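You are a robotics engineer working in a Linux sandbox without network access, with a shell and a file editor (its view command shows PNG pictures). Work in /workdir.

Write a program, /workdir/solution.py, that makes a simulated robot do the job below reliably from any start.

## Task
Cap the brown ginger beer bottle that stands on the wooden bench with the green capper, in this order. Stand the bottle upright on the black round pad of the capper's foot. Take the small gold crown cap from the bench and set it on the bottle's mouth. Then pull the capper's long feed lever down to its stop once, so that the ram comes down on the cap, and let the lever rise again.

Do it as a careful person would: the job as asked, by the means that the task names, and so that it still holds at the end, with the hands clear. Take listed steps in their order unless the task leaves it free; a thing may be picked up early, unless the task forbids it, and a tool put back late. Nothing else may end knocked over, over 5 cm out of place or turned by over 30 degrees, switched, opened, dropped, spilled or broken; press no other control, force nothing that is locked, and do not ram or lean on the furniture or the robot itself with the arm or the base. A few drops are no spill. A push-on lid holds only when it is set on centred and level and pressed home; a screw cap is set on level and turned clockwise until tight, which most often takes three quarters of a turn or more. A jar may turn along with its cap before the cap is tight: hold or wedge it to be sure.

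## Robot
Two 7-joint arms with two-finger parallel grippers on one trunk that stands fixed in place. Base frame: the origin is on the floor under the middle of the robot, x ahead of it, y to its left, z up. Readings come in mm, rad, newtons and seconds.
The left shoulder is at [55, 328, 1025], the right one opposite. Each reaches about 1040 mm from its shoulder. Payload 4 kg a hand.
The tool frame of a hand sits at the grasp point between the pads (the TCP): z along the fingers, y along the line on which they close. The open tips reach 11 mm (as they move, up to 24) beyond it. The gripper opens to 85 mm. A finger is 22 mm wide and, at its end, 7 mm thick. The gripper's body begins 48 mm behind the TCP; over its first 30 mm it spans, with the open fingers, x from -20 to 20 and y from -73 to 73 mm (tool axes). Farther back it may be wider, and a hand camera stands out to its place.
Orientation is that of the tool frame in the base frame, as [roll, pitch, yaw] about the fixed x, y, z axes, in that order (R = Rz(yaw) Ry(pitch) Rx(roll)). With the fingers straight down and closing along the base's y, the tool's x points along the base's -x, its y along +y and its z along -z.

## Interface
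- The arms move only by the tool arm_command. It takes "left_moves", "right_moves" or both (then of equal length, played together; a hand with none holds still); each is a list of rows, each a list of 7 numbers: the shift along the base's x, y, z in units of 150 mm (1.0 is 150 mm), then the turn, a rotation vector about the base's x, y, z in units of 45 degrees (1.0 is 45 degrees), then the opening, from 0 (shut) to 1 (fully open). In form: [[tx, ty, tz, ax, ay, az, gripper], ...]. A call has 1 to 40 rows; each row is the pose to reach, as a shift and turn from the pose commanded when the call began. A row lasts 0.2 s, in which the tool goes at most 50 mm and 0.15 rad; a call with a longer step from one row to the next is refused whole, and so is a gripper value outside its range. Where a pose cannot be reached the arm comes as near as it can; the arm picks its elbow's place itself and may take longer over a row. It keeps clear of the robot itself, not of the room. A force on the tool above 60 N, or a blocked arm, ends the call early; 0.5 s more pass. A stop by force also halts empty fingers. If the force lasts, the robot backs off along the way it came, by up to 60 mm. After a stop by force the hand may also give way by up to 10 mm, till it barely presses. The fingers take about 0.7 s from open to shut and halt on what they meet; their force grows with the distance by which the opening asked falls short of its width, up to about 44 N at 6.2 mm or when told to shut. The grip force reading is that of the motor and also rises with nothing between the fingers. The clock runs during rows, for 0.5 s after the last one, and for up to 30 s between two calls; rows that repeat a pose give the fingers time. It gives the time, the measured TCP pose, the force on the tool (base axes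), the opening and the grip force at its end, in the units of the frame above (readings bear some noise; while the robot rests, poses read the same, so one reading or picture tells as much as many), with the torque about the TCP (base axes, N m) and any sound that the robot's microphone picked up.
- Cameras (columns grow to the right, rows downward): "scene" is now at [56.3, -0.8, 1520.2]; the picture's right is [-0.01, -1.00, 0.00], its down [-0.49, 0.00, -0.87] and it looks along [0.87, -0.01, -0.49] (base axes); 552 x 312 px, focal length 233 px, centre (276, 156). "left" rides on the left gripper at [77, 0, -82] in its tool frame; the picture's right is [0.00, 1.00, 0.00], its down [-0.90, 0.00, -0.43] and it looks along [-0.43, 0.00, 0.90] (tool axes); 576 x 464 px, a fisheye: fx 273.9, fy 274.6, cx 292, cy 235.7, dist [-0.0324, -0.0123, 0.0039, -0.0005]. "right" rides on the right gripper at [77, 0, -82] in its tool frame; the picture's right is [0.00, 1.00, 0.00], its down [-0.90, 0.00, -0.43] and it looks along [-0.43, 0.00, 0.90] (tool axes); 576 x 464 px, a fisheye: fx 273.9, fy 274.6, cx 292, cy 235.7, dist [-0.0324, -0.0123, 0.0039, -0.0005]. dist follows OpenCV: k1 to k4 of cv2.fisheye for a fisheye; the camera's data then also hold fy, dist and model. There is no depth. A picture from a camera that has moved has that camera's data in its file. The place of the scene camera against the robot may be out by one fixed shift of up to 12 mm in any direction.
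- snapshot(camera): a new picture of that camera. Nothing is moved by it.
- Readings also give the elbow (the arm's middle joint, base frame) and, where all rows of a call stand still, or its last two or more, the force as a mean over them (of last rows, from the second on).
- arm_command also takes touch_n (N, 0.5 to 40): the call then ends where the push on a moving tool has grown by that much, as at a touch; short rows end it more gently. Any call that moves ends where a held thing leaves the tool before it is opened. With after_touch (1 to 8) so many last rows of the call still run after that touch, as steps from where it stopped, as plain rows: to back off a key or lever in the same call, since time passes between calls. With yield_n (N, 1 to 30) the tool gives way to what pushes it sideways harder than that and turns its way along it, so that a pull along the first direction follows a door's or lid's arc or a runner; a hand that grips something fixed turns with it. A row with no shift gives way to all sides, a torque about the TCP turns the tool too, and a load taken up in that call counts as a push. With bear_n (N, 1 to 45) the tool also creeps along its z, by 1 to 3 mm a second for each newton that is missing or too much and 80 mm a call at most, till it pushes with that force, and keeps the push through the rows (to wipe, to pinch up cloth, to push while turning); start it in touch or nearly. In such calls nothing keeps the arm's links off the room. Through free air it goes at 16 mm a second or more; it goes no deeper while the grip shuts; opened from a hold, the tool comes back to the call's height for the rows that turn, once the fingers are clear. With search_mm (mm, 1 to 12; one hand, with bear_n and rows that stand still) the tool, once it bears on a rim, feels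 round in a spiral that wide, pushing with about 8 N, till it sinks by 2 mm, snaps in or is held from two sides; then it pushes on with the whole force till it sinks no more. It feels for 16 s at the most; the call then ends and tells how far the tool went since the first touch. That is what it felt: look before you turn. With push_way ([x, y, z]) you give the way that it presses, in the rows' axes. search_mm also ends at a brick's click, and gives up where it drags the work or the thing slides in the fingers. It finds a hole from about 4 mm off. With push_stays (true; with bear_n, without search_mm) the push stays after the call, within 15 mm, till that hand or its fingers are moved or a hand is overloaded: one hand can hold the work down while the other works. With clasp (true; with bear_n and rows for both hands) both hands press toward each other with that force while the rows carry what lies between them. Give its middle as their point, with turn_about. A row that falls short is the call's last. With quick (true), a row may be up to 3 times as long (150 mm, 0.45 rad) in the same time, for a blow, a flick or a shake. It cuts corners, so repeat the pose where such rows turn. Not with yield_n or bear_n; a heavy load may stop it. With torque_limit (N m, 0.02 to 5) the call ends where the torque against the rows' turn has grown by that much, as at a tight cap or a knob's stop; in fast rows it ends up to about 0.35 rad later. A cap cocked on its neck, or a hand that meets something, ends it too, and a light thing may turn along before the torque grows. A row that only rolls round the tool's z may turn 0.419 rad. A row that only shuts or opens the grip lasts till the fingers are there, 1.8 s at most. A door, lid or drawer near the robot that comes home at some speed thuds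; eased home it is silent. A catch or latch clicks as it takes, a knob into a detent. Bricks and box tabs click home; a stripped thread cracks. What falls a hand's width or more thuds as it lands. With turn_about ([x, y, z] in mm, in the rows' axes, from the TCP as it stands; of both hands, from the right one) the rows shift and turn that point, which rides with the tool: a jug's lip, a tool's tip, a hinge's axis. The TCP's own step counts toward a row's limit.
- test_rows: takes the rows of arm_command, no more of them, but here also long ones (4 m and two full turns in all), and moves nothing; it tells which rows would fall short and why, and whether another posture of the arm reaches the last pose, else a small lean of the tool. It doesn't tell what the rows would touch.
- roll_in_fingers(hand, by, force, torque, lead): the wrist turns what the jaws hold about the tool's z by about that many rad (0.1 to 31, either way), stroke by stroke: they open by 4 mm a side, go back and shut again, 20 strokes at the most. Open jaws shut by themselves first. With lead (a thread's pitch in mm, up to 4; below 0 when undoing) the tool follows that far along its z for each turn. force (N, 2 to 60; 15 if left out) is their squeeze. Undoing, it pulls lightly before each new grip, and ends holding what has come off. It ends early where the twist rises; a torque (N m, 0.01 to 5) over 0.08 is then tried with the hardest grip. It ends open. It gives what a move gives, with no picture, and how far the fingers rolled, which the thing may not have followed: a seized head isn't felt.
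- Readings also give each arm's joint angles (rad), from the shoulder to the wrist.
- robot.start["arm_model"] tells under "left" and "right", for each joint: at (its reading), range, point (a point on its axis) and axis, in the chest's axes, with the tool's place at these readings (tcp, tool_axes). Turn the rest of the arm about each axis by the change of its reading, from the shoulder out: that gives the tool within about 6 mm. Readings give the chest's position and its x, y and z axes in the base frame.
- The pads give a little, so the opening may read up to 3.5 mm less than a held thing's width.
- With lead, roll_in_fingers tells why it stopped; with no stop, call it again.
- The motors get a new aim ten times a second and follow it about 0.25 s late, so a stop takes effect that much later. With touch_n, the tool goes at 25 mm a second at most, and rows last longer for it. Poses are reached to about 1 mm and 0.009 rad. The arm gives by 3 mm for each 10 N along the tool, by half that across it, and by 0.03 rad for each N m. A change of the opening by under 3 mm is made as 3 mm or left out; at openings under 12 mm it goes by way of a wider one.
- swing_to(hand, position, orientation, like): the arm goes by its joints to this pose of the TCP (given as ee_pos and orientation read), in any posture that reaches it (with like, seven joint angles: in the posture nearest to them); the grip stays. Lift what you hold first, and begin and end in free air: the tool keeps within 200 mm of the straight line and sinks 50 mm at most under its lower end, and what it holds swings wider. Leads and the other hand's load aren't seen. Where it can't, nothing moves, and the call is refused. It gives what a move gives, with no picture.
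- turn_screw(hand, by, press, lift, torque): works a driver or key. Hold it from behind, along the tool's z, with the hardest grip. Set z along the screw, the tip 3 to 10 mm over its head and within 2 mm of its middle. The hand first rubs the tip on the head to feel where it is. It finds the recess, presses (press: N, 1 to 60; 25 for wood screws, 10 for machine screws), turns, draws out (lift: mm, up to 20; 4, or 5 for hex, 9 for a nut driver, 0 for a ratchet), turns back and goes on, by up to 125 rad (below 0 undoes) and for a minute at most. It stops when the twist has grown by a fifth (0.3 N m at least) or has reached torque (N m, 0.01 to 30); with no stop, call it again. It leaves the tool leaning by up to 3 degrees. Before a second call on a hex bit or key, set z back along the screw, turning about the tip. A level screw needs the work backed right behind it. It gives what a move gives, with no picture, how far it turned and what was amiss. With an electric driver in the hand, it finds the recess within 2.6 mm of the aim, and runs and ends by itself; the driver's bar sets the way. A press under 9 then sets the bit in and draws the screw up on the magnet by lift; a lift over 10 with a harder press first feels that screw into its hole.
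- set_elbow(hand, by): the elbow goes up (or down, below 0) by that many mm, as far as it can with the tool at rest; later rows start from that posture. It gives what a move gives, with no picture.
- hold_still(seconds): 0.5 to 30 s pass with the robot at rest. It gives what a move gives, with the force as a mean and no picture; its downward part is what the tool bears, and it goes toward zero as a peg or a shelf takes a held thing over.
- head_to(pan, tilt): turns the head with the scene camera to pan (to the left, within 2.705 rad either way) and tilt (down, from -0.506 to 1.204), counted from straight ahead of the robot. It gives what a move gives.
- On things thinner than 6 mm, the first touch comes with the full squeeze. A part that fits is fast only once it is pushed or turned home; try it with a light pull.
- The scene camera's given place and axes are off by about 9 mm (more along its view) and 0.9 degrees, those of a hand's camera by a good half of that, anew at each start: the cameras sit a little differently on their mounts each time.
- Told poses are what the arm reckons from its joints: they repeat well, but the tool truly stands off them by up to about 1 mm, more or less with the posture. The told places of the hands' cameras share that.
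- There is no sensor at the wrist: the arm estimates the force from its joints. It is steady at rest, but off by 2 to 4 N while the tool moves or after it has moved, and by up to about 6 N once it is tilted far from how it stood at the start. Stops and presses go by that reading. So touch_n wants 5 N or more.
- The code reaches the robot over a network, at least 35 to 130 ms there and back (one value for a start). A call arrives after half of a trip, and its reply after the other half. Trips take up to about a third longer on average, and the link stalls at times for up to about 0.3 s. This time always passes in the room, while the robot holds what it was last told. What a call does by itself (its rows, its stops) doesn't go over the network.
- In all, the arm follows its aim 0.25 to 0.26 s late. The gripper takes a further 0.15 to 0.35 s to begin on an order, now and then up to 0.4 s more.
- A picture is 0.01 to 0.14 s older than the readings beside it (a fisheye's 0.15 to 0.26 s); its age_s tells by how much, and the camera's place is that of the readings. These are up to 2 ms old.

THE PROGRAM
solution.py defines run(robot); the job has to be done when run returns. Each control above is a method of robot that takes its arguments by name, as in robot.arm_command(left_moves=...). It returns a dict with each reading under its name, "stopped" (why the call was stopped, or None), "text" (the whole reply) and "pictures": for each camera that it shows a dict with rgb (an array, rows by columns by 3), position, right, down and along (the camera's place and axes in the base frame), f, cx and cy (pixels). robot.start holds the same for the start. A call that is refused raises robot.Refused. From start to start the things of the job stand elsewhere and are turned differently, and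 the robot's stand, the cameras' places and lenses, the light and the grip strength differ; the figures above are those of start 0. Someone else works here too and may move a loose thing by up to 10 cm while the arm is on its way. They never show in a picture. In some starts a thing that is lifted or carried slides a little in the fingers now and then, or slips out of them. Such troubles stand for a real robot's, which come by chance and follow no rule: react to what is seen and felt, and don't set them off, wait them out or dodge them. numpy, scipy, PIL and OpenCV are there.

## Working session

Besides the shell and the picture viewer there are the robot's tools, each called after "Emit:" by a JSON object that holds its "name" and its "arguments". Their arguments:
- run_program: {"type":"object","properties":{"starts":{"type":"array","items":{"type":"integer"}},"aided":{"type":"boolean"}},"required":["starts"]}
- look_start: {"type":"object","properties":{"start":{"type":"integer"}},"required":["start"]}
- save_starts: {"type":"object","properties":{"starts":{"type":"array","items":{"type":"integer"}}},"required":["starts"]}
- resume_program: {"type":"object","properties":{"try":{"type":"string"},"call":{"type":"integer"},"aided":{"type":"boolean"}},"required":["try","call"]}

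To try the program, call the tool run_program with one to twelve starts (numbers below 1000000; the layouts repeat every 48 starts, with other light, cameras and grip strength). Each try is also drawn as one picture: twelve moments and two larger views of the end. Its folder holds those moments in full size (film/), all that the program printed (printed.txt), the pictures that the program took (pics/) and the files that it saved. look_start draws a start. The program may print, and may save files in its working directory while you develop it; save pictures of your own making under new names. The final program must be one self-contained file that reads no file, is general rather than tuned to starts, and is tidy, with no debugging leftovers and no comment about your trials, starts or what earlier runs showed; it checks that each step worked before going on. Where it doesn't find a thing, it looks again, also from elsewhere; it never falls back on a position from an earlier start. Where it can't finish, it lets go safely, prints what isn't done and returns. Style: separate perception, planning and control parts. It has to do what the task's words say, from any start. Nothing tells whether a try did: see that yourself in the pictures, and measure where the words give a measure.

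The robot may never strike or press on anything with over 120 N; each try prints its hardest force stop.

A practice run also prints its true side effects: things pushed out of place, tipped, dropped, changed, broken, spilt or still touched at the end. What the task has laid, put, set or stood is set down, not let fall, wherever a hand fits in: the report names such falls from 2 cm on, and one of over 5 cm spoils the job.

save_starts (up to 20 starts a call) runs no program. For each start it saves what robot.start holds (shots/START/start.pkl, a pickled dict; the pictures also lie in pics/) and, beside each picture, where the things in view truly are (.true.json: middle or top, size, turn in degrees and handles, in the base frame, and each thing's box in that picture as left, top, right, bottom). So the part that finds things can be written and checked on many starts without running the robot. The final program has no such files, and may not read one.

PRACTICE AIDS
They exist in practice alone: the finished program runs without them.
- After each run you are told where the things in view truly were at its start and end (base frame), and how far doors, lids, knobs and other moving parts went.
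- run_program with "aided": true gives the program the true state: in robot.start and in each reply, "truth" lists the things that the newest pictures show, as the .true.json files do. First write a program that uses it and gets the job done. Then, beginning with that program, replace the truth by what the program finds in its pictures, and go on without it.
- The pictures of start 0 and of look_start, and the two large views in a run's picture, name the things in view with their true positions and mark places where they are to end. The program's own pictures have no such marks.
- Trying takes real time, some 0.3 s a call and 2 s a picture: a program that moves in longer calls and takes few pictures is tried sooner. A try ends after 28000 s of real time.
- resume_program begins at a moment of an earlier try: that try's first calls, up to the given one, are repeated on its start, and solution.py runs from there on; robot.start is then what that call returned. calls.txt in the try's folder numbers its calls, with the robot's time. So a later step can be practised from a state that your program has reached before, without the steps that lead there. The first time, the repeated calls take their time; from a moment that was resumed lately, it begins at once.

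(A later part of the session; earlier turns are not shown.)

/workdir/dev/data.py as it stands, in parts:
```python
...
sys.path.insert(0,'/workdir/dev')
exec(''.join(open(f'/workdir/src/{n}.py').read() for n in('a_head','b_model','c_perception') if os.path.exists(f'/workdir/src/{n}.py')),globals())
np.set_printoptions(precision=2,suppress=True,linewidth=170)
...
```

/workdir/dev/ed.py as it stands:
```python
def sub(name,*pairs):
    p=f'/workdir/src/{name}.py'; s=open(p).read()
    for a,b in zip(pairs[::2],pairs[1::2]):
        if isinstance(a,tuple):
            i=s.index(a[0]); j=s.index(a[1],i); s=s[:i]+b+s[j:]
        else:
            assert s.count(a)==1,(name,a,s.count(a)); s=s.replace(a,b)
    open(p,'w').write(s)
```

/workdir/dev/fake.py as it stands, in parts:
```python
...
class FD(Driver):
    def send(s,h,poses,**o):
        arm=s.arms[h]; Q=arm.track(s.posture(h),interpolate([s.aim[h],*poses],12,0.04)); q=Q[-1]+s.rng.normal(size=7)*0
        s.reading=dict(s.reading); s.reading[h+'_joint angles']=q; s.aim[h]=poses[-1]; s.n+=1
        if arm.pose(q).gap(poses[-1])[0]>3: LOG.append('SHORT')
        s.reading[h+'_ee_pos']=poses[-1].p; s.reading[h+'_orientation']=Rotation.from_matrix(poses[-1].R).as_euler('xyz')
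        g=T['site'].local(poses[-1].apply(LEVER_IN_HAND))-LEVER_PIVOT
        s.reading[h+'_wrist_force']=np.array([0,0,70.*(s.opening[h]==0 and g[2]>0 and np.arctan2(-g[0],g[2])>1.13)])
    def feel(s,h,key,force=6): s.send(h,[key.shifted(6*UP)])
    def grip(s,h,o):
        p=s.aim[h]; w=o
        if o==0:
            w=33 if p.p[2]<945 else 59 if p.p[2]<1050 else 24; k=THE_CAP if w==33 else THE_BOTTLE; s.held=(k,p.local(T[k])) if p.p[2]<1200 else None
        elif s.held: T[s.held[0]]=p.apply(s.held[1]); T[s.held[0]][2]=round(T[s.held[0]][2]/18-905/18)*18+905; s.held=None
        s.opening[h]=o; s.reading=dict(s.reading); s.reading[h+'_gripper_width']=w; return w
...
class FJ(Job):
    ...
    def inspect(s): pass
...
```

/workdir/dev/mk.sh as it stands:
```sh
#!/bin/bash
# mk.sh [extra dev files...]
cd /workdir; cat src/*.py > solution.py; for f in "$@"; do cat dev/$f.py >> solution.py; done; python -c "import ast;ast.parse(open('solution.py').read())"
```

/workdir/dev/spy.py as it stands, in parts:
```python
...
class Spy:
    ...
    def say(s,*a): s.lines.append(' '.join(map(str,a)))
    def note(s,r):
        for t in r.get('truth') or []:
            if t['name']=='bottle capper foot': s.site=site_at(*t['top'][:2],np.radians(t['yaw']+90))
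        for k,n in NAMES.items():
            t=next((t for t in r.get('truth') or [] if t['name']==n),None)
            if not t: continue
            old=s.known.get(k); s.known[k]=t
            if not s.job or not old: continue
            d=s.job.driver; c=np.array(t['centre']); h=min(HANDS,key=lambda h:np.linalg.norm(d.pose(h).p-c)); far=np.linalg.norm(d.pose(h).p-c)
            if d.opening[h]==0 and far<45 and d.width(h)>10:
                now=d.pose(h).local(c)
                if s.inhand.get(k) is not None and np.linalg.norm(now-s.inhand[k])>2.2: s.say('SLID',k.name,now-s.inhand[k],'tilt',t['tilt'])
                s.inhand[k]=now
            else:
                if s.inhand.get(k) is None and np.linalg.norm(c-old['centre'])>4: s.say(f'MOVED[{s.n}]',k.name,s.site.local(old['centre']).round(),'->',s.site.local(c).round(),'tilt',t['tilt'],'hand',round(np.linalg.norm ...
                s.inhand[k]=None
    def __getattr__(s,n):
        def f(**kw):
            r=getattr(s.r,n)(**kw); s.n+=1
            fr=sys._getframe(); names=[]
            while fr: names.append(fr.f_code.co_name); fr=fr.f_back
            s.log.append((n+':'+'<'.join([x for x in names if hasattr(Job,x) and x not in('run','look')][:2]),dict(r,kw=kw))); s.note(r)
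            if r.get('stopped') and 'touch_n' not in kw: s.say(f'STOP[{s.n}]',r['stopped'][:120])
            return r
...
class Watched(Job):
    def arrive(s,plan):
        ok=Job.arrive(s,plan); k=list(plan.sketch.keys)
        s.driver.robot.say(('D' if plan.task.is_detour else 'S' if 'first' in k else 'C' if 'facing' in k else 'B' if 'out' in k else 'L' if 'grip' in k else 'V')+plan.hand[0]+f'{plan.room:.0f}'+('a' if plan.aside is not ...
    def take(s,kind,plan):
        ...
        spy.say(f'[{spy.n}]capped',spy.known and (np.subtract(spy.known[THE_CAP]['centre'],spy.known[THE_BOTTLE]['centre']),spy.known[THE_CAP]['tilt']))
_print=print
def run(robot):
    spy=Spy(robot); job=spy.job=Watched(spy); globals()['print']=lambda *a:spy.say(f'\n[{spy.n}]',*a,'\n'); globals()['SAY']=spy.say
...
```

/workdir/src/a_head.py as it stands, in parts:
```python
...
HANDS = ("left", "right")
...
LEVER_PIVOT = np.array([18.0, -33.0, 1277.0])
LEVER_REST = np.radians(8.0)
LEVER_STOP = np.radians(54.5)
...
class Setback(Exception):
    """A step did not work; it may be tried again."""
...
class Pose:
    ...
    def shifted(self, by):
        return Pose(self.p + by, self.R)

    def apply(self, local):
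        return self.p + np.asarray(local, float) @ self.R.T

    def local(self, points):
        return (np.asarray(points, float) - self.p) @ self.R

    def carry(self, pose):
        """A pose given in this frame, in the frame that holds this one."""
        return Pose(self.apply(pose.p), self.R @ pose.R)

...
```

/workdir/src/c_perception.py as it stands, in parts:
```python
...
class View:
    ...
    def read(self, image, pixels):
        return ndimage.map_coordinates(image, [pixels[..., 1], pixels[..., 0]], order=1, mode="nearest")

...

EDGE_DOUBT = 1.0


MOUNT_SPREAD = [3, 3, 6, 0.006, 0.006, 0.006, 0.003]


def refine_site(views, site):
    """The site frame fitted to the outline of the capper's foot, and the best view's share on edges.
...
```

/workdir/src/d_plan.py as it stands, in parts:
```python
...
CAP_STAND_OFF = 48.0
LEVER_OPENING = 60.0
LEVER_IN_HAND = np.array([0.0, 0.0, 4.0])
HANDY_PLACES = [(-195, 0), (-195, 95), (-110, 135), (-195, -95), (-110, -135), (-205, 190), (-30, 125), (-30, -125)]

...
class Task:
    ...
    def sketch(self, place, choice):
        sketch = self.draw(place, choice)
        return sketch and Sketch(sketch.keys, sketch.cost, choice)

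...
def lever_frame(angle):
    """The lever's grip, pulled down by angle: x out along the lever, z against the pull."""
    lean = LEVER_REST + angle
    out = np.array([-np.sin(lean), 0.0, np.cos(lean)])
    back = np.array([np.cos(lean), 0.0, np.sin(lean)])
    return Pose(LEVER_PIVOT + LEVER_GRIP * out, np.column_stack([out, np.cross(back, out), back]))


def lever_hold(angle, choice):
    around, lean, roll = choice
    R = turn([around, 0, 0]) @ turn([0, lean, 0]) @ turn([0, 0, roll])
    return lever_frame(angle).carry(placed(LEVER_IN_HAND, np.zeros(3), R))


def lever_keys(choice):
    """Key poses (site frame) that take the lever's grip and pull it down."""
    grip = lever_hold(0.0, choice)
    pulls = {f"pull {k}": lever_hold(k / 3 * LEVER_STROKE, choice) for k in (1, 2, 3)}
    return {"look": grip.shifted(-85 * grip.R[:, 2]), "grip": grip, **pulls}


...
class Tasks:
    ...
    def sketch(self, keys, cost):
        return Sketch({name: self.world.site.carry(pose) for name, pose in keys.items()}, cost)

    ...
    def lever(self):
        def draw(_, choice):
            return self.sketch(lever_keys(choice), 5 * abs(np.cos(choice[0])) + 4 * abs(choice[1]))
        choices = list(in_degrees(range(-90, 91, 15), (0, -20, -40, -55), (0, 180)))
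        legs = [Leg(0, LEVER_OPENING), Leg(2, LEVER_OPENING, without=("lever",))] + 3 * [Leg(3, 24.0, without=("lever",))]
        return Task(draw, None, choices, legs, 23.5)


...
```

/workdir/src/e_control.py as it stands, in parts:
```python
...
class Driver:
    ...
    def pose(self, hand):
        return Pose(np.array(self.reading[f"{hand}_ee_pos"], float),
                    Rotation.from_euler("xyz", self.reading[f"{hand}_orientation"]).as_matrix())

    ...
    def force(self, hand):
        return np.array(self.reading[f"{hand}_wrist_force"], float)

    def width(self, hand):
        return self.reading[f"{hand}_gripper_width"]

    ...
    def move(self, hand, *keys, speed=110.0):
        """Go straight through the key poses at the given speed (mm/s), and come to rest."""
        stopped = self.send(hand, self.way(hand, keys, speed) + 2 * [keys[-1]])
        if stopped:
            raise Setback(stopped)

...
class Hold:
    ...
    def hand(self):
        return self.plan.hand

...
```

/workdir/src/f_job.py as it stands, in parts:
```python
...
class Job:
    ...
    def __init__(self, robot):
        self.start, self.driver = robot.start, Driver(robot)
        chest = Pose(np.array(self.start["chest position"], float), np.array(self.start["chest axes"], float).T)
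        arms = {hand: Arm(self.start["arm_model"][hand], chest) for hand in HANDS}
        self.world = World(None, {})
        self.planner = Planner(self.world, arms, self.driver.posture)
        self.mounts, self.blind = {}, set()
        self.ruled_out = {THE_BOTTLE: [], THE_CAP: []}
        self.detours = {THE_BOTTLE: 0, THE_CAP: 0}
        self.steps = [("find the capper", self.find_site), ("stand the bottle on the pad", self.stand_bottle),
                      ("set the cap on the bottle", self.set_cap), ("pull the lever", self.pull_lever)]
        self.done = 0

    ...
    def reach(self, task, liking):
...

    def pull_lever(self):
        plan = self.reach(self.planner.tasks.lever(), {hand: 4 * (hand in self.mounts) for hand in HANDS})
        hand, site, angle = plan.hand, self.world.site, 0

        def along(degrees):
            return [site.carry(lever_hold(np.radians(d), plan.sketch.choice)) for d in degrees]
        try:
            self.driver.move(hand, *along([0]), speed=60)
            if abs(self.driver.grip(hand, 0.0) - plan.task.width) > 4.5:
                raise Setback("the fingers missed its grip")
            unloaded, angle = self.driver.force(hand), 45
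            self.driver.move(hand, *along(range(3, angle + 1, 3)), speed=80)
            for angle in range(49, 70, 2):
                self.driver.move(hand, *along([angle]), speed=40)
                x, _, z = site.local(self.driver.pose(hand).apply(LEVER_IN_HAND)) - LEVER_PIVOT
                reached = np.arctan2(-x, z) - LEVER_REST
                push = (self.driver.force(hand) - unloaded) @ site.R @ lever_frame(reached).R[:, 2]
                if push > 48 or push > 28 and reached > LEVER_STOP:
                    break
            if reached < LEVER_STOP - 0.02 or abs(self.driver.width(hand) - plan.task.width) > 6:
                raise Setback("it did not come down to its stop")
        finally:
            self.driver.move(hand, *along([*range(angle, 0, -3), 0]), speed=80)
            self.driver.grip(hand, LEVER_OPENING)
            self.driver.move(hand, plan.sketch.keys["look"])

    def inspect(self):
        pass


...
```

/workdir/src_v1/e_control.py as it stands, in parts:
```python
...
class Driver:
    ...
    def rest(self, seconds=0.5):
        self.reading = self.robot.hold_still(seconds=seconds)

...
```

```bash
cd /workdir/dev; cat > /tmp/p.py <<'EOF'
from ed import sub
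sub('f_job',
('    def pull_lever(self):','    def inspect(self):'),
'''    def pull_lever(self):
        plan = self.reach(self.planner.tasks.lever(), {hand: 4 * (hand in self.mounts) for hand in HANDS})
        self.lever = LeverHand(self.driver, self.world.site, plan)
        try:
            self.lever.take()
            self.lever.pull()
        except Setback:
            self.lever.release()
            raise

    def release_lever(self):
        self.lever.release()

''',
'''                      ("set the cap on the bottle", self.set_cap), ("pull the lever", self.pull_lever)]
''','''                      ("set the cap on the bottle", self.set_cap), ("pull the lever", self.pull_lever),
                      ("let the lever rise", self.release_lever)]
''',
'self.mounts, self.blind = {}, set()','self.mounts, self.blind, self.lever = {}, set(), None')
s=open('../src/e_control.py').read().rstrip('\n')+'''


class LeverHand:
    """A hand at the capper's lever. Angles are in degrees from the lever's rest."""

    def __init__(self, driver, site, plan):
        self.driver, self.site, self.plan, self.hand = driver, site, plan, plan.hand
        self.rest = np.degrees(LEVER_REST)

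    def poses(self, angles):
        return [self.site.carry(lever_hold(np.radians(angle), self.plan.sketch.choice)) for angle in angles]

    def angle(self):
        x, _, z = self.site.local(self.driver.pose(self.hand).apply(LEVER_IN_HAND)) - LEVER_PIVOT
        return np.degrees(np.arctan2(-x, z)) - self.rest

    def holds(self):
        return self.driver.opening[self.hand] == 0 and abs(self.driver.width(self.hand) - self.plan.task.width) < 6

    def take(self):
        self.driver.move(self.hand, *self.poses([0]), speed=60)
        self.driver.grip(self.hand, 0.0)
        if not self.holds():
            raise Setback("the fingers missed its grip")
        self.rest += self.angle()

    def pull(self):
        """Pull till the lever bears on its stop. Short of the stop's angle, a load is the cap's: pull on."""
        unloaded, stop = self.driver.force(self.hand), np.degrees(LEVER_STOP)
        self.driver.move(self.hand, *self.poses(range(3, 49, 3)), speed=80)
        for aim in np.arange(51, 72, 1.5):
            self.driver.move(self.hand, *self.poses([aim]), speed=40)
            beyond = self.angle() - stop
            back = self.site.R @ lever_frame(np.radians(self.angle())).R[:, 2]
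            if (self.driver.force(self.hand) - unloaded) @ back > np.clip(28 - 14 * beyond, 12, 48):
                break
        if beyond < -1.2 or not self.holds():
            raise Setback("it did not come down to its stop")

    def release(self):
        """Let the lever rise in the hand, unless it has slipped out, and take the hand away."""
        if self.holds():
            self.driver.move(self.hand, *self.poses([*np.arange(self.angle(), 0, -3), 0]), speed=80)
        self.driver.grip(self.hand, LEVER_OPENING)
        aim = self.driver.aim[self.hand]
        self.driver.move(self.hand, aim.shifted(-LEVER_STAND_OFF * aim.R[:, 2]))


'''
open('../src/e_control.py','w').write(s)
sub('d_plan','LEVER_OPENING = 60.0\n','LEVER_OPENING = 60.0\nLEVER_STAND_OFF = 85.0\n',
'grip.shifted(-85 * grip.R[:, 2])','grip.shifted(-LEVER_STAND_OFF * grip.R[:, 2])',
'5 * abs(np.cos(choice[0])) + 4 * abs(choice[1])','22 * abs(np.cos(choice[0])) + 4 * abs(choice[1])')
sub('c_perception','EDGE_DOUBT = 1.0\n\n\nMOUNT_SPREAD = [3, 3, 6, 0.006, 0.006, 0.006, 0.003]\n\n\n','')
EOF
PYTHONPATH=. python /tmp/p.py; grep -n EDGE_DOUBT ../src/*.py
python - <<'EOF'
import re
s=open('/workdir/dev/spy.py').read()
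s=s.replace("dict(r,kw=kw))); s.note(r)","dict(r,kw=kw)))\n            if n=='snapshot': s.note(r)")
s=s.replace("            if not t: continue\n","            if not t or t['centre'][2]<0: continue\n")
s=s.replace("_print=print\n","""    def pull_lever(s):
        Job.pull_lever(s); spy=s.driver.robot; d=s.driver; h=s.lever.hand
        f=[(np.linalg.norm(r[h+'_wrist_force']).round(),next((t['now'] for t in r.get('truth') or [] if t['name']=='bottle capper lever'),None)) for tag,r in spy.log[-9:] if 'lever' in tag and h+'_wrist_force' in r]
        spy.say(f'[{spy.n}]pulled',np.degrees(s.lever.plan.sketch.choice).round(),f'a{s.lever.angle():.1f}',' '.join(f'{a:.0f}@{b}' for a,b in f[-7:]))
_print=print
""")
open('/workdir/dev/spy.py','w').write(s)
s=open('/workdir/dev/fake.py').read()
s=s.replace("s.reading[h+'_wrist_force']=np.array([0,0,70.*(s.opening[h]==0 and g[2]>0 and np.arctan2(-g[0],g[2])>1.13)])","s.reading[h+'_wrist_force']=np.array([0,0,70.*(s.opening[h]==0 and g[2]>0 and np.arctan2(-g[0],g[2])>1.09)])")
s=s.replace("else 'V')+plan.hand[0]+f'{plan.room:.0f}'","else 'V')+plan.hand[0]+f'{plan.room:.0f}'+(f'/{np.degrees(plan.sketch.choice[0]):.0f}' if 'pull 1' in k else '')")
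open('/workdir/dev/fake.py','w').write(s)
EOF
export OMP_NUM_THREADS=1; (python fake.py 0 $(seq 0 2 35) > /tmp/f0.txt 2>&1 &) ; timeout 570 python fake.py 0 $(seq 1 2 35) > /tmp/f1.txt 2>&1; cat /tmp/f0.txt /tmp/f1.txt
```

```text
0 [-128.  -87.] [ -64. -204.] Sr58 Br32 Cr27 Ll32/-90a! Ll52/-75 16s
2 [-95. 120.] [-174.  -86.] Sr72 Br44 Cr27 Ll50/-90a 16s
4 [-204.  225.] [-240.   78.] Sr64 Br41 Cr27 Ll52/-75a 15s
6 [ 3. 76.] [-233. -385.] Sr101 Br46 Cr27 Ll52/-75a 14s
8 [-128.  220.] [ -62. -235.] Sr56 Br46a Cr27 Ll52/-75a 20s
10 [-230.  286.] [-229.   87.] Sl41 Bl27 Cl23 Lr45/-60a 16s
12 [-202.  304.] [-160. -268.] Sl41 Bl32 Cl25a Ll40/-60 13s
14 [-90. 111.] [-233. -183.] Sl36 Bl36 Cl27 Ll52/-75 12s
16 [-215.  255.] [-214. -153.] Sr54 Br46a! Br33 Cr27 Ll30/-90a 21s
18 [-229.   24.] [-145.  -66.] Sr25 Br46 Dr36 [-110. -135.] Cr27 Ll35/-90a 19s
20 [-176.  196.] [-185.   79.] Sr74 Br34 Cr27 Ll52/-75a 13s
22 [-210.  120.] [-204.    1.] Sl41 Bl33 Cl23 Ll45/-60a 20s
24 [-23. 255.] [ -16. -186.] Sr58 Br15a Cr27 Ll52/-75a 66s
26 [-102.  141.] [   8. -168.] Sr69 Br46 Cr27 Ll47/-90a 17s
28 [-215.  286.] [  6. 110.] Sr62 Br34 Cr27 Ll52/-75a 14s
1 [-179.  271.] [ -28. -188.] Sr53 Br23 Dr44 [-110. -135.] Cr19 Lr52/-60 20s
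3 [-176.  121.] [-175. -205.] Sr43 Br33 Cr27 Ll52/-75a 14s
5 [-174.  105.] [-238.   -3.] Sr40 Br41 Cr27 Ll52/-75a 13s
7 [-195.   83.] [ -95. -210.] Sr41 Br31 Cr27 Ll52/-75a 14s
9 [-123.  171.] [  10. -191.] Sr63 Br33 Cr27 Ll50/-90a 17s
11 [  1. 243.] [-160. -239.] Sr46 Br31 Dr53 [-110. -135.] Cr23 Lr52/-75 13s
13 [-177.  209.] [-185. -228.] Sr56 Br35 Cr20 Ll52/-75a 16s
15 [-42. 170.] [-103. -176.] Sr61 Br46 Cr27 Ll50/-90a 16s
17 [-125.  179.] [-219.    0.] Sr65 Br46a Cr27 Ll35/-90a 19s
19 [-185.  211.] [  15. -163.] Sr70 Br27 Cr27 Ll50/-90a! Ll50/-90 19s
21 [ -9. 184.] [-152.   28.] Sr60 Br32 Dr22 [-195.   95.] Cr20 Ll40/-60a 33s
23 [-177.  202.] [-214.  -18.] Sr65 Br40 Cr27 Ll47/-90a 16s
25 [-188.  140.] [-113. -253.] Sr44 Br46 Cr27 Ll52/-75a 13s
27 [-182.  267.] [-237. -260.] Sr40 Br45 Cr27 Ll51/-75a 13s
29 [-65. 157.] [ 25. -67.] Sl30 Bl46 Dl13 [ -30. -125.] Cl27 Ll50/-90 13s
31 [-178.  164.] [-202. -235.] Sr56 Br45 Cr27 Ll52/-75a 12s
33 [-46. 122.] [ -21. -259.] Sl45 Bl34 Dl24 [ -37. -133.] Cl27 Ll52/-75 13s
35 [-119.  218.] [-194.   46.] Sr66 Br36a Cr27 Ll45/-90a 19s
```

```bash
cd /workdir; cat /tmp/f0.txt | tail -4; tail -60 src/e_control.py | head -20; grep -n "def pull_lever" -A16 src/f_job.py; dev/mk.sh spy; wc -l solution.py
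```

```text
28 [-215.  286.] [  6. 110.] Sr62 Br34 Cr27 Ll52/-75a 14s
30 [-223.   29.] [-204. -103.] Sl50 Bl37 Cl27 Ll39/-90 10s
32 [-235.   57.] [-111.   77.] Sr41 Br46 Dr31 [-195.   95.] Cr27 Ll52/-75a 21s
34 [ 16. 108.] [-143. -184.] Sl55 Bl48 Cl27 Ll50/-90 11s
    planned: Pose
    seen: Pose
    width: float
    trace: list

    @property
    def hand(self):
        return self.plan.hand

    def key(self, name):
        """The tool pose that puts the thing where the plan's key pose was meant to put it."""
        return self.plan.sketch.keys[name].carry(self.planned).carry(self.seen.inverse())


class LeverHand:
    """A hand at the capper's lever. Angles are in degrees from the lever's rest."""

    def __init__(self, driver, site, plan):
        self.driver, self.site, self.plan, self.hand = driver, site, plan, plan.hand
        self.rest = np.degrees(LEVER_REST)
314:    def pull_lever(self):
315-        plan = self.reach(self.planner.tasks.lever(), {hand: 4 * (hand in self.mounts) for hand in HANDS})
316-        self.lever = LeverHand(self.driver, self.world.site, plan)
317-        try:
318-            self.lever.take()
319-            self.lever.pull()
320-        except Setback:
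321-            self.lever.release()
322-            raise
323-
324-    def release_lever(self):
325-        self.lever.release()
326-
327-    def inspect(self):
328-        pass
329-
330-
1813 solution.py
```

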